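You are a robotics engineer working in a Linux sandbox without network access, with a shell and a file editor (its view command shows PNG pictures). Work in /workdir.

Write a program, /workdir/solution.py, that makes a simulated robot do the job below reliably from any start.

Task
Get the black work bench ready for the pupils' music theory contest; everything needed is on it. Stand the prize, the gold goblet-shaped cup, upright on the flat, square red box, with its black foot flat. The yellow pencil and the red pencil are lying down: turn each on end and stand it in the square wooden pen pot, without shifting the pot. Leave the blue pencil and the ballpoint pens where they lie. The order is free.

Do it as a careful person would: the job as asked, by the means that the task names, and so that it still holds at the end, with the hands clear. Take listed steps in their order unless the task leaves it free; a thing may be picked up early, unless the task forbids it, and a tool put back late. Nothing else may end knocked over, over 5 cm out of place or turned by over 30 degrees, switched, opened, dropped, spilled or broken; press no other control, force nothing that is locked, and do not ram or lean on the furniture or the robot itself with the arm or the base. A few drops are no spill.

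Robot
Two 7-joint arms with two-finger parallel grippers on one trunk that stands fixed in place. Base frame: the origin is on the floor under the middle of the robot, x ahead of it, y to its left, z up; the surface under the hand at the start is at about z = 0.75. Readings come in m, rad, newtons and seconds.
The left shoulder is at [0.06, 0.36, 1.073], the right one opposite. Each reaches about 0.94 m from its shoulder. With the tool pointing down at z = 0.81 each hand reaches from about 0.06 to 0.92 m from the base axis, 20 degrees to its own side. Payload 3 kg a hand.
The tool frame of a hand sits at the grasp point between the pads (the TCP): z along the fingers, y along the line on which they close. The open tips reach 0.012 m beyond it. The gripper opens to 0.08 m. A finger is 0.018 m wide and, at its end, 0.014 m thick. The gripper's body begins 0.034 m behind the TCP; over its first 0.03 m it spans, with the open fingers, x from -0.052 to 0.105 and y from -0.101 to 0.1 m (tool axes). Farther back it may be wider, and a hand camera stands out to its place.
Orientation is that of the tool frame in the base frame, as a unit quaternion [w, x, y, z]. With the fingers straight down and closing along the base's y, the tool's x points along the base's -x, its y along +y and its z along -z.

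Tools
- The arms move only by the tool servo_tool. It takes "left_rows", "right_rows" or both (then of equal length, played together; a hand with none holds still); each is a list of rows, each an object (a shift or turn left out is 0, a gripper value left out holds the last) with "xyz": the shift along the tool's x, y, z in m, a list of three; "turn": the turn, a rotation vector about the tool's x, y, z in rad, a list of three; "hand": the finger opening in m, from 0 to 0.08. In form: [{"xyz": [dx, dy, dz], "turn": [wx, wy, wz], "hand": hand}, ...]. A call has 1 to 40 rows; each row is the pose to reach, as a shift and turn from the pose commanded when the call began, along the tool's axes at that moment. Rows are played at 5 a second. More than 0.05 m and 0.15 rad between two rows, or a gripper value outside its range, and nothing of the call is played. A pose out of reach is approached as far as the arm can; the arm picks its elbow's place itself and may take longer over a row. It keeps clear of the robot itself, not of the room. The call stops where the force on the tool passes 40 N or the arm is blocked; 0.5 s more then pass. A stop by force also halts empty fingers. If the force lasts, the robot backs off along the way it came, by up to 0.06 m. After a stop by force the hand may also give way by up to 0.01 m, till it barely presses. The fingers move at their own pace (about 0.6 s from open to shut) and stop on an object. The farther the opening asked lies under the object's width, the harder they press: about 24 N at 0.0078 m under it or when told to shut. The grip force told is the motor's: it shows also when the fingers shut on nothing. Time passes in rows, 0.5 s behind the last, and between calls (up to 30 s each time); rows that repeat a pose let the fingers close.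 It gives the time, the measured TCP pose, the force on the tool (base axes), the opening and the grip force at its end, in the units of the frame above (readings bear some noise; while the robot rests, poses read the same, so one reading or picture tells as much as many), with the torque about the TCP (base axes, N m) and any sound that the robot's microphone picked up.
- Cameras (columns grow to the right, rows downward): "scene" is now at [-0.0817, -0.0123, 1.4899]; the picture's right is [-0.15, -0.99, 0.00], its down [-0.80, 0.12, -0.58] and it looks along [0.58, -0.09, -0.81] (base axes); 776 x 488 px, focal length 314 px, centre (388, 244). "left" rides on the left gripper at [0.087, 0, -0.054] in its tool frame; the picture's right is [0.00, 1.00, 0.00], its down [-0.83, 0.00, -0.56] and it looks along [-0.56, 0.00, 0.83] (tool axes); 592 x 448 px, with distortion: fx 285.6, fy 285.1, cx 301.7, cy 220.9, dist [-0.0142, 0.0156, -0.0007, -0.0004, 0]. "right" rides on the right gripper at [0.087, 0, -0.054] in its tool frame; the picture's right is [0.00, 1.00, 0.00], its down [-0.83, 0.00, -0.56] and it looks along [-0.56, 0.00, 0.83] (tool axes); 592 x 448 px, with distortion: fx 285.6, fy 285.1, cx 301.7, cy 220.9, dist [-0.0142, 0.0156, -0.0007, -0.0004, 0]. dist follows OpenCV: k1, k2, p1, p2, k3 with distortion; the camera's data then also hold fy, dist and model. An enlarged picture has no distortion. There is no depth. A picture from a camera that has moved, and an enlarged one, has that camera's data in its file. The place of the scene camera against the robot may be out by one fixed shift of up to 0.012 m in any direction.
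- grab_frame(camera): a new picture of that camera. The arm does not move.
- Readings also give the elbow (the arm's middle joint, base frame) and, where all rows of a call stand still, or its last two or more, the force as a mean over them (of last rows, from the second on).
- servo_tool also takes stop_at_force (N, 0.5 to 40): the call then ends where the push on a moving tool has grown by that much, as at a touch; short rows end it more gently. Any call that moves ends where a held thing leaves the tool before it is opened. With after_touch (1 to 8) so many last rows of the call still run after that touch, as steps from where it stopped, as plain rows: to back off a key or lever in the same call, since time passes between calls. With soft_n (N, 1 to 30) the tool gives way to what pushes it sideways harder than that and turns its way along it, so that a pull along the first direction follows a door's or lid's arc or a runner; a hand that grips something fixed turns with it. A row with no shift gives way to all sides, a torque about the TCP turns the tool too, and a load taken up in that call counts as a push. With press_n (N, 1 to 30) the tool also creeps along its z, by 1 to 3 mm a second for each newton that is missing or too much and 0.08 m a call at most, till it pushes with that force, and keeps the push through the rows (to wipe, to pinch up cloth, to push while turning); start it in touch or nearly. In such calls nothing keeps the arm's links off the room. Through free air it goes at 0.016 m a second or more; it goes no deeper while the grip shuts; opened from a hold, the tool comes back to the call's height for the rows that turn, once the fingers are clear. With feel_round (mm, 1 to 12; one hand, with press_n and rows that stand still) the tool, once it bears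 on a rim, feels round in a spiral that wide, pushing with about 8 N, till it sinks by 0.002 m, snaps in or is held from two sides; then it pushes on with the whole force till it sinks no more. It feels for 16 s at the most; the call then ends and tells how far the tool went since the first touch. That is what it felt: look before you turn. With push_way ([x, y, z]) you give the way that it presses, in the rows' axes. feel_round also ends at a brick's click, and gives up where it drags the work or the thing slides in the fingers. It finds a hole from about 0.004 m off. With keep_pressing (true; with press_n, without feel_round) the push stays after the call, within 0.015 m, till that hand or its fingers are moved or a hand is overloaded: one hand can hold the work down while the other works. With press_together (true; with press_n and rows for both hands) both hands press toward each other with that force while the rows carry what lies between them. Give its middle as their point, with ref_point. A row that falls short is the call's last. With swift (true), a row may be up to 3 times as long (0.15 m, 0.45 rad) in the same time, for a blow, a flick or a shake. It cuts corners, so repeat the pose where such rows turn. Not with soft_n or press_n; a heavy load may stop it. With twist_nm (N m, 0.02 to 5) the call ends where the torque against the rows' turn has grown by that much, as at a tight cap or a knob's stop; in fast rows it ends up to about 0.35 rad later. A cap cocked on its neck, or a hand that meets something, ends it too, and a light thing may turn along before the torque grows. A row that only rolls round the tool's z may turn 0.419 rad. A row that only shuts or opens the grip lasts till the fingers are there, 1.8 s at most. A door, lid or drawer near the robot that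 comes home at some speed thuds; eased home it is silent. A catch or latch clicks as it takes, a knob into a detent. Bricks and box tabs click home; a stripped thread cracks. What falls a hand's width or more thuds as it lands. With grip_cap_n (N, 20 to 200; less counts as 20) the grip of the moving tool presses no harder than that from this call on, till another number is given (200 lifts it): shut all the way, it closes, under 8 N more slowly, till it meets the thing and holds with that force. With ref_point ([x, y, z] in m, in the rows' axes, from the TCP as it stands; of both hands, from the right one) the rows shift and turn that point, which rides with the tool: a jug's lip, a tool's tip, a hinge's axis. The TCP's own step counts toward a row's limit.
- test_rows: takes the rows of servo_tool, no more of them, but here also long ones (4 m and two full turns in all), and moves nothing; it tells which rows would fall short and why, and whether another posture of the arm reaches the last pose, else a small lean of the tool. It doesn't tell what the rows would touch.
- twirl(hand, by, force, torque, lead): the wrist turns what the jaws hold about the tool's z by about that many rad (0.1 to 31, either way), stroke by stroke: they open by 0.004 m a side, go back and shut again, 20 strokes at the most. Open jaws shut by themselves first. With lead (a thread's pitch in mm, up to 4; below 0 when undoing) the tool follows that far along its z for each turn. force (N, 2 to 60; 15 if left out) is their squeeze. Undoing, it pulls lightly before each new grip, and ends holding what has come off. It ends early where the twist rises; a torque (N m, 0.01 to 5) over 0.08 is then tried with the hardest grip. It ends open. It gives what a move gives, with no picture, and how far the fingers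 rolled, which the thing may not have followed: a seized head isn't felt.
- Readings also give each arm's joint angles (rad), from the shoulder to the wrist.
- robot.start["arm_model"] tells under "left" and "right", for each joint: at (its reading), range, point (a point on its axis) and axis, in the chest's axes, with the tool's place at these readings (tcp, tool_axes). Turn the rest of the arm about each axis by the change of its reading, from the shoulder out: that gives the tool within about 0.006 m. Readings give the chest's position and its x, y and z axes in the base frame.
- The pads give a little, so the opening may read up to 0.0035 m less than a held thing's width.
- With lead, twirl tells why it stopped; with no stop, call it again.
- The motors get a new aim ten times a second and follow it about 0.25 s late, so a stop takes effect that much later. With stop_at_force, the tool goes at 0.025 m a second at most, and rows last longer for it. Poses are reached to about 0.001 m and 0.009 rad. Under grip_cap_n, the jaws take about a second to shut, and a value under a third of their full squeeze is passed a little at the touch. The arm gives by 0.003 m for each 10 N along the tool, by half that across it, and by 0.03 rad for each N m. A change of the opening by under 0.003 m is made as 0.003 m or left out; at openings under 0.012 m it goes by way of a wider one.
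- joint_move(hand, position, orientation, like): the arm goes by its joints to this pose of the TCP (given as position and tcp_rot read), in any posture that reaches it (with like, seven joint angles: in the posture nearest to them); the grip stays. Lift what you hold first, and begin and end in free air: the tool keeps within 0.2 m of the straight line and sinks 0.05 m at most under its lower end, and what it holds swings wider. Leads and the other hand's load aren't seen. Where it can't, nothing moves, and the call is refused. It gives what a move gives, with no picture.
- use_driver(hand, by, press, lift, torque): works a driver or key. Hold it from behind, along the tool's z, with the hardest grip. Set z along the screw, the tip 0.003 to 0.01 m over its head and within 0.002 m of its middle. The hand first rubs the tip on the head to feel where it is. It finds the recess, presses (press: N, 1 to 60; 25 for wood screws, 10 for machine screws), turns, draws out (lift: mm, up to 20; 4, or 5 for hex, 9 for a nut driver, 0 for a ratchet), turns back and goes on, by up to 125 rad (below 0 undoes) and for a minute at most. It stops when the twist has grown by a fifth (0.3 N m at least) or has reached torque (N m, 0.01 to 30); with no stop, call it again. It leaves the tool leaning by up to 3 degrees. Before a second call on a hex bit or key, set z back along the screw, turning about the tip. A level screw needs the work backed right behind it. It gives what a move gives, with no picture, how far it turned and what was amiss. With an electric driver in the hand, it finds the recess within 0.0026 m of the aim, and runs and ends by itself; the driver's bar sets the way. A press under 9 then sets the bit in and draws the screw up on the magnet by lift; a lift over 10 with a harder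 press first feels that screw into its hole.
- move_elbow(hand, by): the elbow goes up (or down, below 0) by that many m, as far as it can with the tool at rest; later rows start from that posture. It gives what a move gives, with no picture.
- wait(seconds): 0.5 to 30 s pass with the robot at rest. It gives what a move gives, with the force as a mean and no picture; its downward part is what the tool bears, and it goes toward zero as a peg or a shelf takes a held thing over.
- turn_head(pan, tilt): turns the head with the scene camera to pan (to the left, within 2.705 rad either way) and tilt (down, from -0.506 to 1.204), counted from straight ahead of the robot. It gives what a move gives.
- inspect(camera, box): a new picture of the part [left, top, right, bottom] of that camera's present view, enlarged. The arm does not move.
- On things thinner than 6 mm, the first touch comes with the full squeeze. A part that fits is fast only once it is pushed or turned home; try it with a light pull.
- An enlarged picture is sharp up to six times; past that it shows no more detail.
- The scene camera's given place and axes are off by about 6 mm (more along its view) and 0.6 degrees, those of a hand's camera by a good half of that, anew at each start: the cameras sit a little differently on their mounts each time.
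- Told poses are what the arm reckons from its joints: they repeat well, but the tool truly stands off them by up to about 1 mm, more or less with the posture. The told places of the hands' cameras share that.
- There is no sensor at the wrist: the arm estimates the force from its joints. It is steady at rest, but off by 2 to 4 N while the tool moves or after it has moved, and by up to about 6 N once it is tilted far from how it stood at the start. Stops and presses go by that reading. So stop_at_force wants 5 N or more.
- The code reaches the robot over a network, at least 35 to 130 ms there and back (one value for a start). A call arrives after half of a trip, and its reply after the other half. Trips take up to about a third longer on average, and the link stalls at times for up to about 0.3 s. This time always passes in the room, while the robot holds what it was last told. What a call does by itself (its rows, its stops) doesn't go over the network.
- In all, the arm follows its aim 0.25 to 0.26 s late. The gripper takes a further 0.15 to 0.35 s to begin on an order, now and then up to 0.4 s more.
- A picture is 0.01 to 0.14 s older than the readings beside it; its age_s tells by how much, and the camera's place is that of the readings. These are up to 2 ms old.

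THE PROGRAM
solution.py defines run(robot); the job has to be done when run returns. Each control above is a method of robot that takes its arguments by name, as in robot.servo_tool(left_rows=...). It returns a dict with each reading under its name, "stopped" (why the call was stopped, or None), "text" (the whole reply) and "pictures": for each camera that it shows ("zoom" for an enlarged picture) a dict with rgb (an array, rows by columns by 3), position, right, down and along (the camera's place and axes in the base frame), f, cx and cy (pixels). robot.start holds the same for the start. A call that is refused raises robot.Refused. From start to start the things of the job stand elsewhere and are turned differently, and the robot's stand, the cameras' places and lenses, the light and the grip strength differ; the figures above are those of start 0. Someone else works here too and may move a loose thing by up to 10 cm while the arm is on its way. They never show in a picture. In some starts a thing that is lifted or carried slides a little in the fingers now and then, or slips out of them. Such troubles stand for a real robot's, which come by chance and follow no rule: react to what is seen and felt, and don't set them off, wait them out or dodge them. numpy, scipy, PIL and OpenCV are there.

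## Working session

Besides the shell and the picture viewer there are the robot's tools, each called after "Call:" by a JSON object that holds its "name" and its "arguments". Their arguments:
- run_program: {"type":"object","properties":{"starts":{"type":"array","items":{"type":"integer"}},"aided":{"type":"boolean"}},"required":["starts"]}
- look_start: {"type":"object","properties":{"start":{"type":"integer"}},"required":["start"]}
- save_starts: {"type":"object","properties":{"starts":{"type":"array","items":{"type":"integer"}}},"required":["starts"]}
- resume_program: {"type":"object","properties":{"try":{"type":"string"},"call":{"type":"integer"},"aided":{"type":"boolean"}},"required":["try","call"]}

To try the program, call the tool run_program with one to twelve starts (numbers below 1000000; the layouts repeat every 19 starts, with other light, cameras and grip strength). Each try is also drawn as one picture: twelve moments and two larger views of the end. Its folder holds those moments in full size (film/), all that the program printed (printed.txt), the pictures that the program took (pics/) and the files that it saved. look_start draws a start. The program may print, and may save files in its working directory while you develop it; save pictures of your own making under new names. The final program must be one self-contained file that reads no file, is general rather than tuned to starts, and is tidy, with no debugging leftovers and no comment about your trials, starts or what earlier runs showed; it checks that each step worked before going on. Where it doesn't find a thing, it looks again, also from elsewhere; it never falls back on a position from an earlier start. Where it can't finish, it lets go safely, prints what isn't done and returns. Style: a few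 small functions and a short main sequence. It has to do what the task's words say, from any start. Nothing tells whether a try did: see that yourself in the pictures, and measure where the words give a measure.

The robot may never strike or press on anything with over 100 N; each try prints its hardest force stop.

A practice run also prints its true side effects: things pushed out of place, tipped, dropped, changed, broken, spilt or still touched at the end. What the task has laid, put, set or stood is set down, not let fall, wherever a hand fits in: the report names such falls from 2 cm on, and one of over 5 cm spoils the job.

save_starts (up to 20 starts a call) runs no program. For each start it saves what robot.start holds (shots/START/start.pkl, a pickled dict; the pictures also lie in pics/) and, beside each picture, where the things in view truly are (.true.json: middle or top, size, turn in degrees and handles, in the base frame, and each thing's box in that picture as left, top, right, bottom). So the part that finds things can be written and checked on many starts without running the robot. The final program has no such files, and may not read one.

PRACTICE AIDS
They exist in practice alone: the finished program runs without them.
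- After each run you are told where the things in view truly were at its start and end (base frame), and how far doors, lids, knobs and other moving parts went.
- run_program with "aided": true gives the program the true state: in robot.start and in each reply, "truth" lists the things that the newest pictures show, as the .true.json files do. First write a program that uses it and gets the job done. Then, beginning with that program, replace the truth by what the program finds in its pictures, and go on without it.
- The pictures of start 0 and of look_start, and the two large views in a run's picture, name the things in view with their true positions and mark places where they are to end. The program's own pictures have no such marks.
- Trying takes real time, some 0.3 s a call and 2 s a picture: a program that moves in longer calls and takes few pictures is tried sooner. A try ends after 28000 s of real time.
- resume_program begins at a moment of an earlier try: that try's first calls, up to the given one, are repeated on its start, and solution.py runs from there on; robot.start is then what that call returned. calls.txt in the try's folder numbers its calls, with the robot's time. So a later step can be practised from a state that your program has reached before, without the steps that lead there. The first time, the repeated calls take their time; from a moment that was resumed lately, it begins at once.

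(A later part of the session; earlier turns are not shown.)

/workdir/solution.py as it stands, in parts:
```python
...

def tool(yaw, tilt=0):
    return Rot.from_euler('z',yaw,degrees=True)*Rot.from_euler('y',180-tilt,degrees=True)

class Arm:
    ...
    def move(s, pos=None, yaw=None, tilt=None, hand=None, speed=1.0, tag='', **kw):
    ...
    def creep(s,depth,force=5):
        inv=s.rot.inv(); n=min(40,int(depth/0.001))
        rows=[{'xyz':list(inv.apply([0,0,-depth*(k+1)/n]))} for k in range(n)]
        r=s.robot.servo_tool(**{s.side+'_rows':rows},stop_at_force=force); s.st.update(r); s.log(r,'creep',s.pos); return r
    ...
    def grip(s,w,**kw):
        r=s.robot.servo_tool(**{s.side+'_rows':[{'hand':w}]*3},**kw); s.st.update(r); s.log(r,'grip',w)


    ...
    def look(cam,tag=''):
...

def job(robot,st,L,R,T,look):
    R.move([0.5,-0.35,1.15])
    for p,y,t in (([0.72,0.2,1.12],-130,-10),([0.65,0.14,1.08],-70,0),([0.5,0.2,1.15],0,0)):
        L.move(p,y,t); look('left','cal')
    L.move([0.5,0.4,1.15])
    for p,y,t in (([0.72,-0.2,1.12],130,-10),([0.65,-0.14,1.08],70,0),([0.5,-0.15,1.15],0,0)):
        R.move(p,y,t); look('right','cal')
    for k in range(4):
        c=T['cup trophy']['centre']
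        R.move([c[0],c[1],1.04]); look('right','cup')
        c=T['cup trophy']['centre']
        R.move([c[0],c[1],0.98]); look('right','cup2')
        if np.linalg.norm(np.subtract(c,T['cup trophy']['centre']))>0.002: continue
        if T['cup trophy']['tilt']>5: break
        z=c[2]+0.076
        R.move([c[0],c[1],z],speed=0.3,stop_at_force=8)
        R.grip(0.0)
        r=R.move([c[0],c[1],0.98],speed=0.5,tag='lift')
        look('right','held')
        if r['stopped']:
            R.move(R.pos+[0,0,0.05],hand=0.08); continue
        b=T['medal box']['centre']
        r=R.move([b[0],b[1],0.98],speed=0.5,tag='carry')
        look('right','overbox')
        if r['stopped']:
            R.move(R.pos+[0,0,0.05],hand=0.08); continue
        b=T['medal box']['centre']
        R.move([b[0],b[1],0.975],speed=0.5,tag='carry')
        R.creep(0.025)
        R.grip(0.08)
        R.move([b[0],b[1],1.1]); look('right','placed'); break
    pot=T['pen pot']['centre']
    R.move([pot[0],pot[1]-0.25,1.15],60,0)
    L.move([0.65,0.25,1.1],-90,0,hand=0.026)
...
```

```bash
cd /workdir; f(){ sed -e 's/ q \[.*//' -e 's/medx\[[^]]*\] y[-0-9]* t0//' -e 's/pent\[[^]]*\] y[-0-9]* t0//' ; }; echo == 7; grep -v cal runs/004_start7/printed.txt | f | sed -e 's/penl.*//' | sed -n 9,30p | cut -c1-230; echo == 11;  f < runs/004_start11/printed.txt | sed -e 's/cupy\[[^]]*\] y[-0-9]* t0//' | grep -B9 -A2 -m1 "left the tool\|left turn " | cut -c1-230; echo == 12; f < runs/004_start12/printed.txt | sed -e 's/cupy\[[^]]*\] y[-0-9]* t0//' | grep -A32 survey | cut -c1-200; grep -h "right grip 0.0 \|left grip 0.0 " runs/004*/printed.txt | f
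```

```text
== 7
31.3 right  [ 0.422 -0.07   1.04 ] err [-0.7 -0.7 -0.2] 0.38 stop  F [1.1, -0.5, 0.5] w 0.08 0.0
   TRUTH right cup cupy[0.422, -0.07, 0.85] y-131 t0  
32.6 right  [ 0.422 -0.07   0.98 ] err [-0.1 -0.3 -0.1] 0.16 stop  F [3.2, 1.2, 0.4] w 0.08 0.0
   TRUTH right cup2 cupy[0.422, -0.07, 0.85] y-131 t0  
35.6 right  [ 0.422 -0.07   0.926] err [0.3 0.5 0.4] 0.11 stop  F [1.1, -0.3, 0.8] w 0.08 0.0
37.2 right grip 0.0 stop  F [0.8, -0.8, 0.6] w 0.0685 21.9
39.0 right lift [ 0.422 -0.07   0.98 ] err [-0.7  0.3  0.1] 0.36 stop stopped in row 5 (right hand): the held thing left the tool; the commanded  F [1.6, 0.1, -0.1] w 0.0061 0.0
   TRUTH right held cupy[0.458, -0.032, 0.854] y-136 t28  
40.3 right  [ 0.4213 -0.0697  1.0301] err [-0.1  0.4  0.3] 0.36 stop  F [1.5, 1.4, -0.5] w 0.0798 0.1
41.5 right  [ 0.458 -0.032  1.04 ] err [ 0.2  0.1 -0.9] 0.47 stop  F [-0.3, 0.0, -1.3] w 0.0798 0.1
   TRUTH right cup cupy[0.493, -0.003, 0.844] y-138 t45  
42.9 right  [ 0.493 -0.003  0.98 ] err [-0.4  0.3 -0.1] 0.23 stop  F [2.1, 1.1, -0.9] w 0.0798 0.0
   TRUTH right cup2 cupy[0.493, -0.003, 0.844] y-138 t45  
46.2 right  [ 0.541 -0.22   1.15 ] err [-0.1 -0.5  0.3] 0.28 stop  F [1.6, 1.1, 0.8] w 0.0798 0.0
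50.6 left  [0.65 0.25 1.1 ] err [ 0.2 -0.3 -0.3] 0.34 stop  F [-1.2, 1.2, 2.1] w 0.0256 0.1
   TRUTH left survey cupy[0.493, -0.003, 0.844] y-138 t45  
52.5 left  [0.5652 0.2567 1.    ] err [ 0.6 -0.6  0.3] 0.46 stop  F [-1.2, 1.5, 2.9] w 0.0256 0.2
57.2 left  [0.6652 0.1567 0.88  ] err [-0.4  0.9 -1. ] 0.28 stop  F [-2.3, 1.4, 0.6] w 0.0256 0.1
   TRUTH left pencil cupy[0.493, -0.003, 0.844] y-138 t45  
58.9 left  [0.6652 0.1567 0.775 ] err [ 0.5  0.1 -0.2] 0.33 stop  F [-1.2, 2.4, 2.8] w 0.0256 0.2
   TRUTH left pencil2 cupy[0.493, -0.003, 0.844] y-138 t45  
62.3 left creep [0.6659 0.1564 0.7646] stop stopped in row 14 (left hand): the force on the tool changed by as much as  F [-0.1, 2.4, 3.2] w 0.0256 0.0
== 11
67.2 left  [0.7152 0.2067 0.88  ] err [ 0.4 -0.5 -0.2] 0.35 stop  F [0.6, -0.4, 0.7] w 0.0258 0.1
   TRUTH left pencil   penl[0.76, 0.202, 0.754] y-6 t30 penl[0.76, 0.167, 0.754] y-2 t30 penl[0.76, 0.132, 0.754] y2 t30 
68.9 left  [0.7152 0.2067 0.775 ] err [-0.9 -0.1 -0.2] 0.28 stop  F [-1.5, -1.5, 3.3] w 0.0258 0.1
   TRUTH left pencil2   penl[0.76, 0.202, 0.754] y-6 t30 penl[0.76, 0.167, 0.754] y-2 t30 penl[0.76, 0.132, 0.754] y2 t30 
72.5 left creep [0.7144 0.2066 0.7645] stop stopped in row 14 (left hand): the force on the tool changed by as much as  F [-0.8, -0.5, 0.1] w 0.0258 0.1
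73.4 left up [0.7144 0.2066 0.766 ] err [ 0.3  0.2 -0.4] 0.28 stop  F [-2.0, -1.8, -0.2] w 0.0258 0.1
75.0 left grip 0.0 stop  F [-2.0, -1.7, -0.2] w 0.0067 42.9
76.6 left lift [0.7147 0.2068 0.8856] err [-0.8 -0.6  0.3] 0.3 stop  F [-0.5, -2.1, 0.4] w 0.0059 43.3
   TRUTH left held   penl[0.759, 0.201, 0.874] y-6 t3 penl[0.76, 0.167, 0.754] y-2 t30 penl[0.76, 0.132, 0.754] y2 t30 
82.7 left turn [0.64 0.2  1.  ] err [ 0.2 -0.3  0.2] 0.32 stop  F [-1.0, 1.6, 0.8] w 0.0059 42.9
   TRUTH left turned   penl[0.64, 0.187, 0.955] y-89 t91 penl[0.76, 0.167, 0.754] y-2 t30  penl[0.76, 0.132, 0.754] y2 t30
   TRUTH right turned   penl[0.64, 0.187, 0.955] y-89 t91 penl[0.76, 0.167, 0.754] y-2 t30  penl[0.76, 0.132, 0.754] y2 t30
== 12
   TRUTH left survey   penl[0.81, 0.152, 0.754] y-6 t30 penl[0.81, 0.117, 0.754] y-2 t30  penl[0.81, 0.082, 0.754] y2 t30
72.7 left  [0.6652 0.2567 1.    ] err [ 0.1 -0.1  0.6] 0.11 stop  F [1.6, 1.4, 0.9] w 0.026 0.0
77.5 left  [0.7652 0.1567 0.88  ] err [-0.1  0.5  0.1] 0.21 stop  F [1.6, 0.8, 0.6] w 0.026 0.0
   TRUTH left pencil   penl[0.81, 0.152, 0.754] y-6 t30 penl[0.81, 0.117, 0.754] y-2 t30 penl[0.81, 0.082, 0.754] y2 t30 
79.2 left  [0.7652 0.1567 0.775 ] err [0.7 0.3 0.2] 0.43 stop  F [-0.3, -0.7, 0.3] w 0.026 0.1
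   TRUTH left pencil2   penl[0.864, 0.165, 0.754] y-6 t30 penl[0.81, 0.117, 0.754] y-2 t30 penl[0.81, 0.082, 0.754] y2 t30 
82.6 left creep [0.7654 0.1571 0.7651] stop stopped in row 14 (left hand): the force on the tool changed by as much as  F [0.7, -0.5, 1.7] w 0.026 0.1
83.6 left up [0.7654 0.1571 0.7666] err [ 1.4 -0.1 -0.1] 0.21 stop  F [0.2, -0.5, -0.8] w 0.026 0.1
85.2 left grip 0.0 stop  F [0.5, -0.2, 0.1] w 0.0 23.9
86.9 left lift [0.7668 0.1568 0.8865] err [-1.5  0.8 -0.9] 0.24 stop  F [0.7, 0.1, 0.1] w 0.0 23.9
   TRUTH left held   penl[0.864, 0.165, 0.754] y-6 t30 penl[0.81, 0.117, 0.754] y-2 t30 penl[0.81, 0.082, 0.754] y2 t30 
93.0 left turn [0.69 0.15 1.  ] err [-0.2  0.4  0.8] 0.22 stop  F [0.2, 2.1, -1.2] w 0.0 24.0
   TRUTH left turned   penl[0.864, 0.165, 0.754] y-6 t30 penl[0.81, 0.117, 0.754] y-2 t30  penl[0.81, 0.082, 0.754] y2 t30
   TRUTH right turned   penl[0.864, 0.165, 0.754] y-6 t30 penl[0.81, 0.117, 0.754] y-2 t30  penl[0.81, 0.082, 0.754] y2 t30
94.7 left over [0.618 0.064 1.   ] err [ 0.3 -0.4 -0.8] 0.22 stop  F [2.3, 2.3, 0.1] w 0.0 24.1
   TRUTH right over   penl[0.864, 0.165, 0.754] y-6 t30 penl[0.81, 0.117, 0.754] y-2 t30  penl[0.81, 0.082, 0.754] y2 t30
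97.0 left in [0.618 0.064 0.895] err [-0.3  1.   0.2] 0.34 stop  F [0.5, 2.5, 1.5] w 0.0 24.6
103.6 left creep [0.6175 0.0649 0.8655] stop  F [1.2, 3.3, 1.4] w 0.0 24.3
104.7 left  [0.6175 0.0719 0.8655] err [ 0.4 -0.6 -0.2] 0.58 stop  F [0.4, 2.3, -0.2] w 0.0 24.7
106.3 left grip 0.03 stop  F [0.5, 2.5, -0.3] w 0.0299 0.0
107.7 left back [0.6181 0.1514 0.8953] err [-0.1  0.5  0.3] 0.39 stop  F [-0.1, 1.2, -1.0] w 0.0299 0.1
109.3 left up [0.618  0.1819 0.9956] err [-0.2 -0.2 -0.4] 0.39 stop  F [0.5, 2.9, -1.9] w 0.0299 0.1
   TRUTH right done   penl[0.864, 0.165, 0.754] y-6 t30 penl[0.81, 0.117, 0.754] y-2 t30  penl[0.81, 0.082, 0.754] y2 t30
113.2 left  [0.665  0.2186 1.    ] err [0.3 0.5 1. ] 0.11 stop  F [-0.6, 1.6, -0.4] w 0.026 0.1
117.7 left  [0.765  0.1186 0.88  ] err [ 0.2 -0.4 -0.4] 0.17 stop  F [0.1, 0.7, -0.6] w 0.026 0.1
   TRUTH left pencil   penl[0.864, 0.165, 0.754] y-6 t30 penl[0.81, 0.117, 0.754] y-2 t30 penl[0.81, 0.082, 0.754] y2 t30 
119.4 left  [0.765  0.1186 0.775 ] err [-0.2 -0.5  0.3] 0.22 stop  F [1.8, 2.2, 1.8] w 0.026 0.0
   TRUTH left pencil2   penl[0.864, 0.165, 0.754] y-6 t30 penl[0.81, 0.117, 0.754] y-2 t30 penl[0.81, 0.082, 0.754] y2 t30 
122.8 left creep [0.7643 0.1187 0.765 ] stop stopped in row 14 (left hand): the force on the tool changed by as much as  F [1.1, 1.4, 2.3] w 0.026 0.1
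123.8 left up [0.7643 0.1187 0.7665] err [ 0.3  0.  -0.3] 0.22 stop  F [1.0, 1.1, 1.2] w 0.026 0.1
125.4 left grip 0.0 stop  F [1.0, 1.2, 1.3] w 0.0069 31.0
127.0 left lift [0.7646 0.1187 0.8861] err [ 0.2 -0.3  0.2] 0.45 stop  F [0.6, 0.3, -0.7] w 0.0069 30.9
   TRUTH left held   penl[0.864, 0.165, 0.754] y-6 t30 penl[0.81, 0.117, 0.873] y-2 t30 penl[0.81, 0.082, 0.754] y2 t30 
40.8 right grip 0.0 stop  F [0.6, 0.1, 0.7] w 0.0682 43.7
78.0 left grip 0.0 stop  F [3.4, 1.3, -0.4] w 0.0068 43.9
117.4 left grip 0.0 stop  F [1.9, 2.9, 1.6] w 0.0068 43.7
38.4 right grip 0.0 stop  F [-1.0, 0.2, 0.6] w 0.0686 43.1
75.0 left grip 0.0 stop  F [-2.0, -1.7, -0.2] w 0.0067 42.9
115.3 left grip 0.0 stop  F [-1.5, -1.9, 2.0] w 0.0067 42.4
38.5 right grip 0.0 stop  F [0.8, 1.1, 0.6] w 0.0681 30.5
48.8 right grip 0.0 stop  F [-0.2, 2.0, 1.2] w 0.0681 31.0
85.2 left grip 0.0 stop  F [0.5, -0.2, 0.1] w 0.0 23.9
125.4 left grip 0.0 stop  F [1.0, 1.2, 1.3] w 0.0069 31.0
38.4 right grip 0.0 stop  F [1.8, -0.9, 2.7] w 0.0687 39.9
48.5 right grip 0.0 stop  F [1.5, -1.0, 2.5] w 0.0683 40.2
83.7 left grip 0.0 stop  F [0.1, -0.2, -0.3] w 0.0068 39.9
121.6 left grip 0.0 stop  F [-0.6, -1.4, 0.7] w 0.0068 40.1
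38.9 right grip 0.0 stop  F [0.4, -1.1, 0.5] w 0.0689 43.1
74.6 left grip 0.0 stop  F [0.6, 1.5, -0.7] w 0.0068 42.9
115.1 left grip 0.0 stop  F [0.3, 1.0, -1.0] w 0.0068 43.3
37.2 right grip 0.0 stop  F [0.8, -0.8, 0.6] w 0.0685 21.9
64.8 left grip 0.0 stop  F [-0.7, 2.2, 1.9] w 0.007 21.9
104.2 left grip 0.0 stop  F [-0.6, 2.5, 1.2] w 0.007 21.7
```

```bash
cd /workdir; f(){ sed -e 's/ q \[.*//' -e 's/medx\[[^]]*\] y[-0-9]* t0//' -e 's/pent\[[^]]*\] y[-0-9]* t0//' -e 's/ F \[[^]]*\]//' -e 's/err \[[^]]*\]//' ; }; for s in 12 2; do echo == $s; f < runs/004_start$s/printed.txt | sed -e 's/penl.*//' | grep -A8 -m1 "right grip 0.0 " | cut -c1-170; done; echo == 11; f < runs/004_start11/printed.txt | sed -e 's/cupy\[[^]]*\] y[-0-9]* t0//' | grep -A9 -m1 "right turned" | cut -c1-170; echo == 4;  f < runs/004_start4/printed.txt | sed -e 's/cupy\[[^]]*\] y[-0-9]* t0//' | grep -A9 -m1 "right turned" | cut -c1-170; for s in 11 2 4 7 10 12; do grep -m2 -h "right held\|right overbox" runs/004_start$s/printed.txt | cut -c1-70; done
```

```text
== 12
38.5 right grip 0.0 stop  w 0.0681 30.5
40.0 right lift [ 0.519 -0.112  0.98 ]  0.28 stop stopped in row 5 (right hand): the held thing left the tool; the commanded  w 0.032 0.1
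   TRUTH right held cupy[0.52, -0.108, 0.85] y-153 t0  
41.8 right  [ 0.5191 -0.1118  1.0301]  0.16 stop  w 0.08 0.0
42.7 right  [ 0.52  -0.108  1.04 ]  0.11 stop  w 0.08 0.0
   TRUTH right cup cupy[0.52, -0.108, 0.85] y-153 t0  
44.2 right  [ 0.52  -0.108  0.98 ]  0.16 stop  w 0.08 0.1
   TRUTH right cup2 cupy[0.52, -0.108, 0.85] y-153 t0  
47.2 right  [ 0.52  -0.108  0.926]  0.34 stop  w 0.08 0.0
== 2
38.4 right grip 0.0 stop  w 0.0687 39.9
40.0 right lift [ 0.625 -0.112  0.98 ]  0.16 stop stopped in row 5 (right hand): the held thing left the tool; the commanded  w 0.0 29.5
   TRUTH right held cupy[0.627, -0.125, 0.851] y-169 t3  
41.3 right  [ 0.6251 -0.1116  1.0288]  0.2 stop  w 0.0799 0.1
42.3 right  [ 0.627 -0.125  1.04 ]  0.26 stop  w 0.0799 0.1
   TRUTH right cup cupy[0.626, -0.12, 0.85] y-169 t0  
43.8 right  [ 0.626 -0.12   0.98 ]  0.54 stop  w 0.0799 0.0
   TRUTH right cup2 cupy[0.626, -0.12, 0.85] y-169 t0  
46.9 right  [ 0.626 -0.12   0.926]  0.47 stop  w 0.0799 0.0
== 11
   TRUTH right turned   penl[0.64, 0.187, 0.955] y-89 t91 penl[0.76, 0.167, 0.754] y-2 t30  penl[0.76, 0.132, 0.754] y2 t30
84.0 left over [0.568 0.114 1.   ]  0.69 stop stopped in row 3 (left hand): the held thing left the tool; the commanded p w 0.0 33.6
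    TEXT ['heard: thud']
   TRUTH right over   penl[0.591, 0.193, 0.764] y37 t141 penl[0.76, 0.167, 0.754] y-2 t30  penl[0.76, 0.132, 0.754] y2 t30
86.5 left in [0.568 0.114 0.895]  0.26 stop  w 0.0 32.8
93.1 left creep [0.5679 0.1143 0.8651] stop  w 0.0 33.4
94.3 left  [0.5679 0.1213 0.8651]  0.08 stop  w 0.0 33.0
95.9 left grip 0.03 stop  w 0.03 0.0
97.3 left back [0.5675 0.2009 0.8949]  0.29 stop  w 0.03 0.2
98.9 left up [0.5681 0.2309 0.9951]  0.24 stop  w 0.03 0.1
== 4
   TRUTH right turned   penl[0.691, 0.239, 0.955] y-28 t90 penl[0.81, 0.217, 0.754] y-2 t30  penl[0.81, 0.182, 0.754] y2 t30
84.2 left over [0.618 0.164 1.   ]  0.32 stop  w 0.0068 42.8
   TRUTH right over   penl[0.618, 0.152, 0.955] y-112 t90 penl[0.81, 0.217, 0.754] y-2 t30  penl[0.81, 0.182, 0.754] y2 t30
86.2 left in [0.618 0.164 0.895]  0.35 stop stopped in row 7 (left hand): the held thing left the tool; the commanded p w 0.0 33.4
92.8 left creep [0.6178 0.1639 0.8909] stop  w 0.0 33.2
94.0 left  [0.6178 0.1709 0.8909]  0.37 stop  w 0.0 33.1
95.6 left grip 0.03 stop  w 0.0299 0.0
97.0 left back [0.6179 0.2504 0.921 ]  0.29 stop  w 0.0299 0.0
98.6 left up [0.6173 0.2807 1.0211]  0.05 stop  w 0.0299 0.0
   TRUTH right done   penl[0.612, 0.115, 0.819] y75 t57 penl[0.81, 0.217, 0.754] y-2 t30  penl[0.81, 0.182, 0.754] y2 t30
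   TRUTH right held cupy[0.492, -0.056, 0.904] y22 t1 medx[0.52, -0.32
   TRUTH right overbox cupy[0.518, -0.324, 0.903] y21 t0 medx[0.52, -0
   TRUTH right held cupy[0.627, -0.125, 0.851] y-169 t3 medx[0.455, -0
   TRUTH right held cupy[0.625, -0.12, 0.904] y-169 t1 medx[0.455, -0.
   TRUTH right held cupy[0.652, -0.22, 0.904] y-108 t0 medx[0.491, -0.
   TRUTH right overbox cupy[0.49, -0.255, 0.904] y-108 t0 medx[0.491, 
   TRUTH right held cupy[0.458, -0.032, 0.854] y-136 t28 medx[0.584, -
   TRUTH right held cupy[0.533, 0.126, 0.904] y-44 t1 medx[0.556, -0.1
   TRUTH right overbox cupy[0.556, -0.116, 0.904] y-44 t0 medx[0.556, 
   TRUTH right held cupy[0.52, -0.108, 0.85] y-153 t0 medx[0.64, -0.31
   TRUTH right held cupy[0.52, -0.107, 0.904] y-153 t0 medx[0.64, -0.3
```

```bash
cd /workdir; cp solution.py dev/aided1.py; python3 - <<'E'
s=open('dev/aided1.py').read()
head=s[:s.index('def job(')]
head=head.replace("def tool(","""_log=open('log.txt','w')
def print(*a):
    _log.write(' '.join(map(str,a))+'\\n'); _log.flush()
def tool(""",1)
open('dev/head.py','w').write(head)
body='''
def job(robot,st,L,R,T,look):
    L.move([0.5,0.4,1.15]); R.move([0.5,-0.15,1.15]); look('right'); look('scene')
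    for k in range(4):
        c=T['cup trophy']['centre']
        R.move([c[0],c[1],0.98]); look('right','cup2')
        if np.linalg.norm(np.subtract(c,T['cup trophy']['centre']))>0.002: continue
        if T['cup trophy']['tilt']>5: break
        z=c[2]+0.076
        R.move([c[0],c[1],z],speed=0.3,stop_at_force=8)
        R.grip(0.061)
        r=R.move([c[0],c[1],0.98],speed=0.5,tag='lift')
        look('right','held')
        if r['stopped']:
            R.move(R.pos+[0,0,0.05],hand=0.08); continue
        b=T['medal box']['centre']
        r=R.move([b[0],b[1],0.98],speed=0.5,tag='carry')
        look('right','overbox')
        if r['stopped']:
            R.move(R.pos+[0,0,0.05],hand=0.08); continue
        b=T['medal box']['centre']
        R.move([b[0],b[1],0.975],speed=0.5,tag='carry')
        R.creep(0.025)
        R.grip(0.08)
        R.move([b[0],b[1],1.1]); look('right','placed'); break
'''
open('solution.py','w').write(head+body)
E
```

```text
(no output)
```

Call:
{"name": "run_program", "arguments": {"starts": [7,2,12], "aided": true}}

```text
start 7: the program ran to its end; ended at 28 s after 17 calls; force stops 0; side effects: none; picture: runs/005_start7/film.png
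truly, at the start (base frame, m): cup trophy middle [0.422, -0.07, 0.85], turned -131.0 degrees; medal box middle [0.584, -0.435, 0.767], turned -167.0 degrees; pencil middle [0.71, 0.152, 0.754], turned -6.0 degrees; pen pot top [0.54, 0.03, 0.755], turned 0.0 degrees; pencil middle [0.71, 0.117, 0.754], turned -2.0 degrees; pen pot middle [0.54, 0.03, 0.795], turned 0.0 degrees; pencil middle [0.71, 0.082, 0.754], turned 2.0 degrees; mobile phone home key middle [0.666, -0.357, 0.759], slid to -0.0 (shut 0.0, open 0.001); battery tester test key middle [0.663, -0.22, 0.774], slid to -0.0 (shut 0.0, open 0.003); label printer power key middle [0.674, -0.494, 0.776], slid to -0.0 (shut 0.0, open 0.003); battery tester middle [0.698, -0.22, 0.761], turned -90.0 degrees; label printer letter z key middle [0.699, -0.492, 0.776], slid to -0.0 (shut 0.0, open 0.003); mobile phone middle [0.73, -0.35, 0.754], turned -84.0 degrees; label printer letter a key middle [0.717, -0.487, 0.776], slid to -0.0 (shut 0.0, open 0.003); label printer letter x key middle [0.699, -0.509, 0.776], slid to -0.0 (shut 0.0, open 0.003); label printer letter q key middle [0.735, -0.482, 0.776], slid to -0.0 (shut 0.0, open 0.003)
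truly, at the end (base frame, m): cup trophy middle [0.583, -0.435, 0.885], turned -131.0 degrees; medal box middle [0.584, -0.435, 0.767], turned -167.0 degrees; pencil middle [0.71, 0.152, 0.754], turned -6.0 degrees; pencil middle [0.71, 0.117, 0.754], turned -2.0 degrees; label printer power key middle [0.674, -0.494, 0.776], slid to -0.0 (shut 0.0, open 0.003); label printer clear key middle [0.674, -0.54, 0.776], slid to -0.0 (shut 0.0, open 0.003); label printer letter c key middle [0.699, -0.526, 0.776], slid to -0.0 (shut 0.0, open 0.003); mobile phone home key middle [0.666, -0.357, 0.759], slid to -0.0 (shut 0.0, open 0.001); label printer letter v key middle [0.699, -0.543, 0.776], slid to -0.0 (shut 0.0, open 0.003); label printer letter d key middle [0.717, -0.521, 0.776], slid to -0.0 (shut 0.0, open 0.003); label printer letter f key middle [0.717, -0.538, 0.776], slid to -0.0 (shut 0.0, open 0.003); label printer letter b key middle [0.699, -0.56, 0.776], slid to -0.0 (shut 0.0, open 0.003); label printer letter e key middle [0.735, -0.516, 0.776], slid to -0.0 (shut 0.0, open 0.003); label printer letter g key middle [0.717, -0.555, 0.776], slid to -0.0 (shut 0.0, open 0.003); label printer letter r key middle [0.735, -0.533, 0.776], slid to -0.0 (shut 0.0, open 0.003); label printer letter n key middle [0.699, -0.577, 0.776], slid to -0.0 (shut 0.0, open 0.003)
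truly, parts that move: mobile phone home key slides from 0 (shut) to 1 (open) mm: -0 at the start, -0 to -0 on the way, -0 at the end; battery tester test key slides from 0 (shut) to 3 (open) mm: -0 at the start, -0 to -0 on the way, -0 at the end; label printer power key slides from 0 (shut) to 3 (open) mm: -0 at the start, -0 to -0 on the way, -0 at the end; label printer letter z key slides from 0 (shut) to 3 (open) mm: -0 at the start, -0 to -0 on the way, -0 at the end; label printer letter a key slides from 0 (shut) to 3 (open) mm: -0 at the start, -0 to -0 on the way, -0 at the end; label printer letter x key slides from 0 (shut) to 3 (open) mm: -0 at the start, -0 to -0 on the way, -0 at the end; label printer letter q key slides from 0 (shut) to 3 (open) mm: -0 at the start, -0 to -0 on the way, -0 at the end; label printer letter s key slides from 0 (shut) to 3 (open) mm: -0 at the start, -0 to -0 on the way, -0 at the end

start 2: the program ran to its end; ended at 24 s after 17 calls; force stops 0; side effects: none; picture: runs/005_start2/film.png
truly, at the start (base frame, m): cup trophy middle [0.625, -0.112, 0.85], turned -175.0 degrees; medal box middle [0.455, -0.067, 0.767], turned 70.0 degrees; pencil middle [0.76, 0.152, 0.754], turned -6.0 degrees; pencil middle [0.76, 0.117, 0.754], turned -2.0 degrees; pen pot middle [0.59, 0.03, 0.795], turned 0.0 degrees; battery tester test key middle [0.713, -0.22, 0.774], slid to -0.0 (shut 0.0, open 0.003); battery tester middle [0.748, -0.22, 0.761], turned -90.0 degrees; air conditioner remote battery cover middle [0.704, -0.06, 0.78], turned to 0.0 degrees (shut 0.0, open 115.0); mobile phone home key middle [0.716, -0.357, 0.759], slid to -0.0 (shut 0.0, open 0.001); air conditioner remote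 timer key middle [0.752, -0.076, 0.774], slid to -0.0 (shut 0.0, open 0.003); pencil middle [0.76, 0.082, 0.754], turned 2.0 degrees; air conditioner remote cooler key middle [0.752, -0.044, 0.774], slid to -0.0 (shut 0.0, open 0.003); air conditioner remote swing key middle [0.776, -0.076, 0.774], slid to -0.0 (shut 0.0, open 0.003); mobile phone middle [0.78, -0.35, 0.754], turned -84.0 degrees; air conditioner remote middle [0.77, -0.06, 0.761], turned -90.0 degrees; air conditioner remote warmer key middle [0.776, -0.044, 0.774], slid to -0.0 (shut 0.0, open 0.003)
truly, at the end (base frame, m): cup trophy middle [0.455, -0.067, 0.885], turned -175.0 degrees; medal box middle [0.455, -0.067, 0.767], turned 70.0 degrees; pencil middle [0.76, 0.152, 0.754], turned -6.0 degrees; pencil middle [0.76, 0.117, 0.754], turned -2.0 degrees; pen pot middle [0.59, 0.03, 0.795], turned 0.0 degrees; air conditioner remote battery cover middle [0.704, -0.06, 0.78], turned to 0.0 degrees (shut 0.0, open 115.0); air conditioner remote timer key middle [0.752, -0.076, 0.774], slid to -0.0 (shut 0.0, open 0.003); air conditioner remote cooler key middle [0.752, -0.044, 0.774], slid to -0.0 (shut 0.0, open 0.003); battery tester test key middle [0.713, -0.22, 0.774], slid to -0.0 (shut 0.0, open 0.003)
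truly, parts that move: battery tester test key slides from 0 (shut) to 3 (open) mm: -0 at the start, -0 to -0 on the way, -0 at the end; air conditioner remote battery cover turns from 0 (shut) to 115 (open) degrees: 0 at the start, 0 to 0 on the way, 0 at the end; mobile phone home key slides from 0 (shut) to 1 (open) mm: -0 at the start, -0 to -0 on the way, -0 at the end; air conditioner remote timer key slides from 0 (shut) to 3 (open) mm: -0 at the start, -0 to -0 on the way, -0 at the end; air conditioner remote cooler key slides from 0 (shut) to 3 (open) mm: -0 at the start, -0 to -0 on the way, -0 at the end; air conditioner remote swing key slides from 0 (shut) to 3 (open) mm: -0 at the start, -0 to -0 on the way, -0 at the end; air conditioner remote warmer key slides from 0 (shut) to 3 (open) mm: -0 at the start, -0 to -0 on the way, -0 at the end; air conditioner remote mode key slides from 0 (shut) to 3 (open) mm: -0 at the start, -0 to -0 on the way, -0 at the end

start 12: the program ran to its end; ended at 27 s after 17 calls; force stops 0; side effects: none; picture: runs/005_start12/film.png
truly, at the start (base frame, m): cup trophy middle [0.519, -0.112, 0.85], turned -153.0 degrees; medal box middle [0.64, -0.319, 0.767], turned -131.0 degrees; pencil middle [0.81, 0.152, 0.754], turned -6.0 degrees; pen pot top [0.64, 0.03, 0.755], turned 0.0 degrees; pencil middle [0.81, 0.117, 0.754], turned -2.0 degrees; pen pot middle [0.64, 0.03, 0.795], turned 0.0 degrees; mobile phone home key middle [0.766, -0.357, 0.759], slid to -0.0 (shut 0.0, open 0.001); battery tester test key middle [0.763, -0.22, 0.774], slid to -0.0 (shut 0.0, open 0.003); label printer power key middle [0.774, -0.494, 0.776], slid to -0.0 (shut 0.0, open 0.003); label printer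 letter z key middle [0.799, -0.492, 0.776], slid to -0.0 (shut 0.0, open 0.003); label printer letter x key middle [0.799, -0.509, 0.776], slid to -0.0 (shut 0.0, open 0.003); label printer clear key middle [0.774, -0.54, 0.776], slid to -0.0 (shut 0.0, open 0.003); label printer letter a key middle [0.817, -0.487, 0.776], slid to -0.0 (shut 0.0, open 0.003); mobile phone middle [0.83, -0.35, 0.754], turned -84.0 degrees; battery tester middle [0.798, -0.22, 0.761], turned -90.0 degrees; label printer letter c key middle [0.799, -0.526, 0.776], slid to -0.0 (shut 0.0, open 0.003)
truly, at the end (base frame, m): cup trophy middle [0.639, -0.318, 0.885], turned -153.0 degrees; medal box middle [0.64, -0.319, 0.767], turned -131.0 degrees; pencil middle [0.81, 0.152, 0.754], turned -6.0 degrees; pen pot top [0.64, 0.03, 0.755], turned 0.0 degrees; pencil middle [0.81, 0.117, 0.754], turned -2.0 degrees; battery tester test key middle [0.763, -0.22, 0.774], slid to -0.0 (shut 0.0, open 0.003); battery tester middle [0.798, -0.22, 0.761], turned -90.0 degrees; label printer power key middle [0.774, -0.494, 0.776], slid to -0.0 (shut 0.0, open 0.003); mobile phone middle [0.83, -0.35, 0.754], turned -84.0 degrees; label printer letter z key middle [0.799, -0.492, 0.776], slid to -0.0 (shut 0.0, open 0.003); battery tester bay spring middle [0.83, -0.195, 0.768], slid to -0.0 (shut 0.0, open 0.003); label printer letter a key middle [0.817, -0.487, 0.776], slid to -0.0 (shut 0.0, open 0.003); label printer letter x key middle [0.799, -0.509, 0.776], slid to -0.0 (shut 0.0, open 0.003); label printer letter q key middle [0.835, -0.482, 0.776], slid to -0.0 (shut 0.0, open 0.003); label printer letter s key middle [0.817, -0.504, 0.776], slid to -0.0 (shut 0.0, open 0.003); label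 printer clear key middle [0.774, -0.54, 0.776], slid to -0.0 (shut 0.0, open 0.003)
truly, parts that move: mobile phone home key slides from 0 (shut) to 1 (open) mm: -0 at the start, -0 to -0 on the way, -0 at the end; battery tester test key slides from 0 (shut) to 3 (open) mm: -0 at the start, -0 to -0 on the way, -0 at the end; label printer power key slides from 0 (shut) to 3 (open) mm: -0 at the start, -0 to -0 on the way, -0 at the end; label printer letter z key slides from 0 (shut) to 3 (open) mm: -0 at the start, -0 to -0 on the way, -0 at the end; label printer letter x key slides from 0 (shut) to 3 (open) mm: -0 at the start, -0 to -0 on the way, -0 at the end; label printer clear key slides from 0 (shut) to 3 (open) mm: -0 at the start, -0 to -0 on the way, -0 at the end; label printer letter a key slides from 0 (shut) to 3 (open) mm: -0 at the start, -0 to -0 on the way, -0 at the end; label printer letter c key slides from 0 (shut) to 3 (open) mm: -0 at the start, -0 to -0 on the way, -0 at the end
```

```bash
cd /workdir; f(){ sed -e 's/ q \[.*//' -e 's/medx\[[^]]*\] y[-0-9]* t0//' -e 's/pent\[[^]]*\] y[-0-9]* t0//' -e 's/err \[[^]]*\]//' -e 's/penl.*//' -e 's/stopped in//' -e 's/; the commanded.*F/ F/'; }; for s in 7 2 12; do echo == $s; f < runs/005_start$s/log.txt | grep -v "right  \[" | tail -n +4 | cut -c1-150; done
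```

```text
== 7
   TRUTH right cup2 cupy[0.422, -0.07, 0.85] y-131 t0  
11.3 right grip 0.061 stop  F [2.6, -0.4, 2.0] w 0.0685 21.5
12.9 right lift [ 0.422 -0.07   0.98 ]  0.11 stop  F [1.1, -0.2, -4.4] w 0.0685 21.9
   TRUTH right held cupy[0.421, -0.071, 0.904] y-131 t0  
19.1 right carry [ 0.584 -0.435  0.98 ]  0.11 stop  F [2.1, 0.9, -4.5] w 0.0685 21.7
   TRUTH right overbox cupy[0.583, -0.435, 0.903] y-131 t0  
20.2 right carry [ 0.584 -0.435  0.975]  0.11 stop  F [-0.8, 1.4, -3.8] w 0.0685 22.2
24.4 right creep [ 0.5841 -0.4353  0.9607] stop  row 18 (right hand): the force on the tool changed by as much as F [0.3, -1.0, -2.3] w 0.0685 21.9
25.8 right grip 0.08 stop  F [0.5, -1.0, 0.4] w 0.0795 0.0
   TRUTH right placed cupy[0.583, -0.435, 0.885] y-131 t0  
== 2
   TRUTH right cup2 cupy[0.625, -0.112, 0.85] y-175 t0  
11.0 right grip 0.061 stop  F [1.4, -0.4, 3.6] w 0.0687 40.0
12.6 right lift [ 0.625 -0.112  0.98 ]  0.16 stop  F [0.7, -1.9, -5.0] w 0.0687 39.9
   TRUTH right held cupy[0.625, -0.111, 0.903] y-175 t0  
15.9 right carry [ 0.455 -0.067  0.98 ]  0.41 stop  F [3.1, -1.1, -2.3] w 0.0687 39.5
   TRUTH right overbox cupy[0.455, -0.067, 0.903] y-176 t1  
17.1 right carry [ 0.455 -0.067  0.975]  0.32 stop  F [2.2, -1.6, -1.3] w 0.0687 40.2
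20.9 right creep [ 0.4554 -0.0669  0.9614] stop  row 16 (right hand): the force on the tool changed by as much as F [0.7, -2.1, -0.6] w 0.0687 40.0
22.5 right grip 0.08 stop  F [0.7, -2.0, 2.2] w 0.0796 0.0
   TRUTH right placed cupy[0.455, -0.067, 0.885] y-175 t0  
== 12
   TRUTH right cup2 cupy[0.519, -0.112, 0.85] y-153 t0  
12.3 right grip 0.061 stop  F [-0.2, -1.6, 1.9] w 0.0681 31.2
13.9 right lift [ 0.519 -0.112  0.98 ]  0.11 stop  F [0.4, -1.2, -1.9] w 0.0681 30.9
   TRUTH right held cupy[0.519, -0.112, 0.905] y-153 t0  
18.0 right carry [ 0.64  -0.319  0.98 ]  0.11 stop  F [-0.6, 1.4, -2.3] w 0.0681 31.2
   TRUTH right overbox cupy[0.639, -0.319, 0.903] y-153 t0  
19.0 right carry [ 0.64  -0.319  0.975]  0.11 stop  F [1.4, 0.1, -2.4] w 0.0681 31.0
23.3 right creep [ 0.6399 -0.3184  0.9609] stop  row 18 (right hand): the force on the tool changed by as much as F [1.2, 1.4, -0.9] w 0.0681 30.3
24.9 right grip 0.08 stop  F [1.0, 1.0, 1.4] w 0.08 0.1
   TRUTH right placed cupy[0.639, -0.318, 0.885] y-153 t0  
```

```bash
cd /workdir; cat > dev/data.py <<'E'
import pickle, json, numpy as np, cv2, glob
def undist(p):
    p=dict(p)
    for k in ('position','right','down','along'): p[k]=np.array(p[k])
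    if 'dist' in p:
        K=np.array([[p['f'],0,p['cx']],[0,p['fy'],p['cy']],[0,0,1]]); K2=K.copy(); K2[1,1]=p['f']
        p['rgb']=cv2.undistort(p['rgb'],K,np.array(p['dist']),None,K2); del p['dist'],p['fy']
    return p
def start(s):
    st=pickle.load(open(f'/workdir/shots/{s}/start.pkl','rb')); th={}
    for c in ['scene','left','right']:
        for t in json.load(open(f'/workdir/shots/{s}/pics/000_{c}.true.json'))['things']:
            if 'centre' in t: th[(t['name'],tuple(t['centre']))]=t
    P={c:undist(p) for c,p in st['pictures'].items()}
    for c in P: P[c]['cam']=c
    return P,list(th.values())
def proj(p,X):
    d=np.asarray(X)-p['position']; z=d@p['along']
    return np.stack([d@p['right']/z*p['f']+p['cx'],d@p['down']/z*p['f']+p['cy']],-1)
E
cat > dev/col.py <<'E'
import sys; sys.path.insert(0,'/workdir/dev')
from data import *
def wb(rgb):
    a=rgb.astype(np.float32); m=a.max(2); n=a.min(2)
    sel=(m>25)&(m<110)&((m-n)<0.35*m)
    g=np.median(a[sel]/a[sel].mean(1,keepdims=True),0)
    return a/g,g
for s in range(19):
    P,T=start(s); out=[]
    for c in ('scene','right','left'):
        p=P[c]; a,g=wb(p['rgb']); H=cv2.cvtColor(a/255,cv2.COLOR_RGB2HSV)
        o=f'{s:2d} {c[0]} g{np.round(g[[0,2]],2)}'
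        def samp(X):
            uv=np.round(proj(p,X)).astype(int); ok=(uv[:,0]>=0)&(uv[:,0]<H.shape[1])&(uv[:,1]>=0)&(uv[:,1]<H.shape[0]-(130 if c!='scene' else 0))
            if ok.mean()<0.9: return '      -      '
            v=H[uv[ok,1],uv[ok,0]]; v[:,0]=(v[:,0]+180)%360-180
            m=np.median(v,0); return '%4d %.2f %.2f'%tuple(m)
        r=np.random.default_rng(0).uniform(-1,1,(200,3))
        for n,sz,dz in (('medal box',[.025,.025,0],0.018),('cup trophy',[.018,.018,.02],.06),('pen pot',[.04,.04,.04],0),('battery tester',[.045,.03,0],.011)):
            t=[t for t in T if t['name']==n]
            o+=' |'+(samp(np.array(t[0]['centre'])+[0,0,dz]+r*sz) if t else ' '*13)
        if s%2==0: print(o)
E
python3 dev/col.py
```

```text
 0 s g[1.   1.01] |   2 0.62 0.60 |  37 0.90 0.27 |  23 0.70 0.09 |  36 0.92 0.33
 0 r g[1.01 1.  ] |   2 0.61 0.75 |  38 0.82 0.28 |  26 0.55 0.22 |  48 0.60 0.83
 0 l g[1.03 0.99] |      -       |      -       |  25 0.56 0.15 |      -      
 2 s g[1.08 0.92] |   1 0.62 0.52 |  26 0.94 0.21 |  25 0.67 0.12 |  47 0.58 0.67
 2 r g[1.06 0.96] |   2 0.59 0.80 |  37 0.86 0.36 |  26 0.56 0.24 |  67 0.50 1.01
 2 l g[1.04 0.98] |      -       |      -       |  24 0.48 0.29 |      -      
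 4 s g[1.06 0.95] |   1 0.60 0.61 |  38 0.91 0.28 |  24 0.70 0.09 |  46 0.51 0.55
 4 r g[1.03 0.98] |   2 0.59 0.75 |  34 0.95 0.35 |  26 0.56 0.25 |  46 0.64 0.73
 4 l g[1.01 1.  ] |      -       |      -       |  24 0.59 0.14 |  45 0.60 0.62
 6 s g[1.05 0.95] |   1 0.61 0.61 |  39 0.82 0.30 |  26 0.58 0.18 |             
 6 r g[1.05 0.95] |   2 0.59 0.83 |  30 0.97 0.19 |      -       |             
 6 l g[1.01 0.99] |      -       |      -       |  26 0.54 0.18 |             
 8 s g[1.04 0.96] |   2 0.63 0.54 |  36 0.94 0.19 |  24 0.69 0.08 |  45 0.60 0.62
 8 r g[0.99 1.01] |   2 0.59 0.85 |      -       |      -       |  50 0.60 0.93
 8 l g[1.04 0.96] |      -       |      -       |      -       |      -      
10 s g[1.12 0.89] |   2 0.64 0.40 |  40 0.85 0.22 |  38 0.83 0.20 |  48 0.60 0.57
10 r g[1.13 0.88] |   2 0.60 0.70 |      -       |  26 0.56 0.27 |  60 0.50 0.88
10 l g[1.09 0.92] |      -       |  40 0.83 0.27 |  26 0.58 0.15 |  46 0.64 0.68
12 s g[1.13 0.88] |   2 0.63 0.46 |  38 0.76 0.26 |  25 0.57 0.10 |  47 0.61 0.53
12 r g[1.07 0.94] |   2 0.61 0.73 |      -       |      -       |  49 0.67 0.82
12 l g[1.01 1.  ] |      -       |      -       |  25 0.49 0.20 |  45 0.65 0.79
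14 s g[1.05 0.97] |   2 0.61 0.58 |  29 0.92 0.26 |  25 0.67 0.10 |             
14 r g[1.05 0.97] |   2 0.61 0.76 |  30 0.90 0.36 |  26 0.55 0.21 |             
14 l g[1.02 1.  ] |      -       |      -       |  25 0.46 0.27 |             
16 s g[1.02 1.  ] |   2 0.62 0.60 |  37 0.76 0.33 |  25 0.58 0.16 |             
16 r g[1.07 0.96] |   2 0.59 0.87 |      -       |      -       |             
16 l g[1.05 0.97] |      -       |      -       |  25 0.49 0.07 |             
18 s g[1.02 0.98] |   1 0.61 0.60 |  38 0.77 0.27 |              |  45 0.56 0.72
18 r g[1.02 0.99] |      -       |      -       |              |  53 0.56 0.85
18 l g[1.05 0.96] |      -       |      -       |              |  60 0.34 0.86
```

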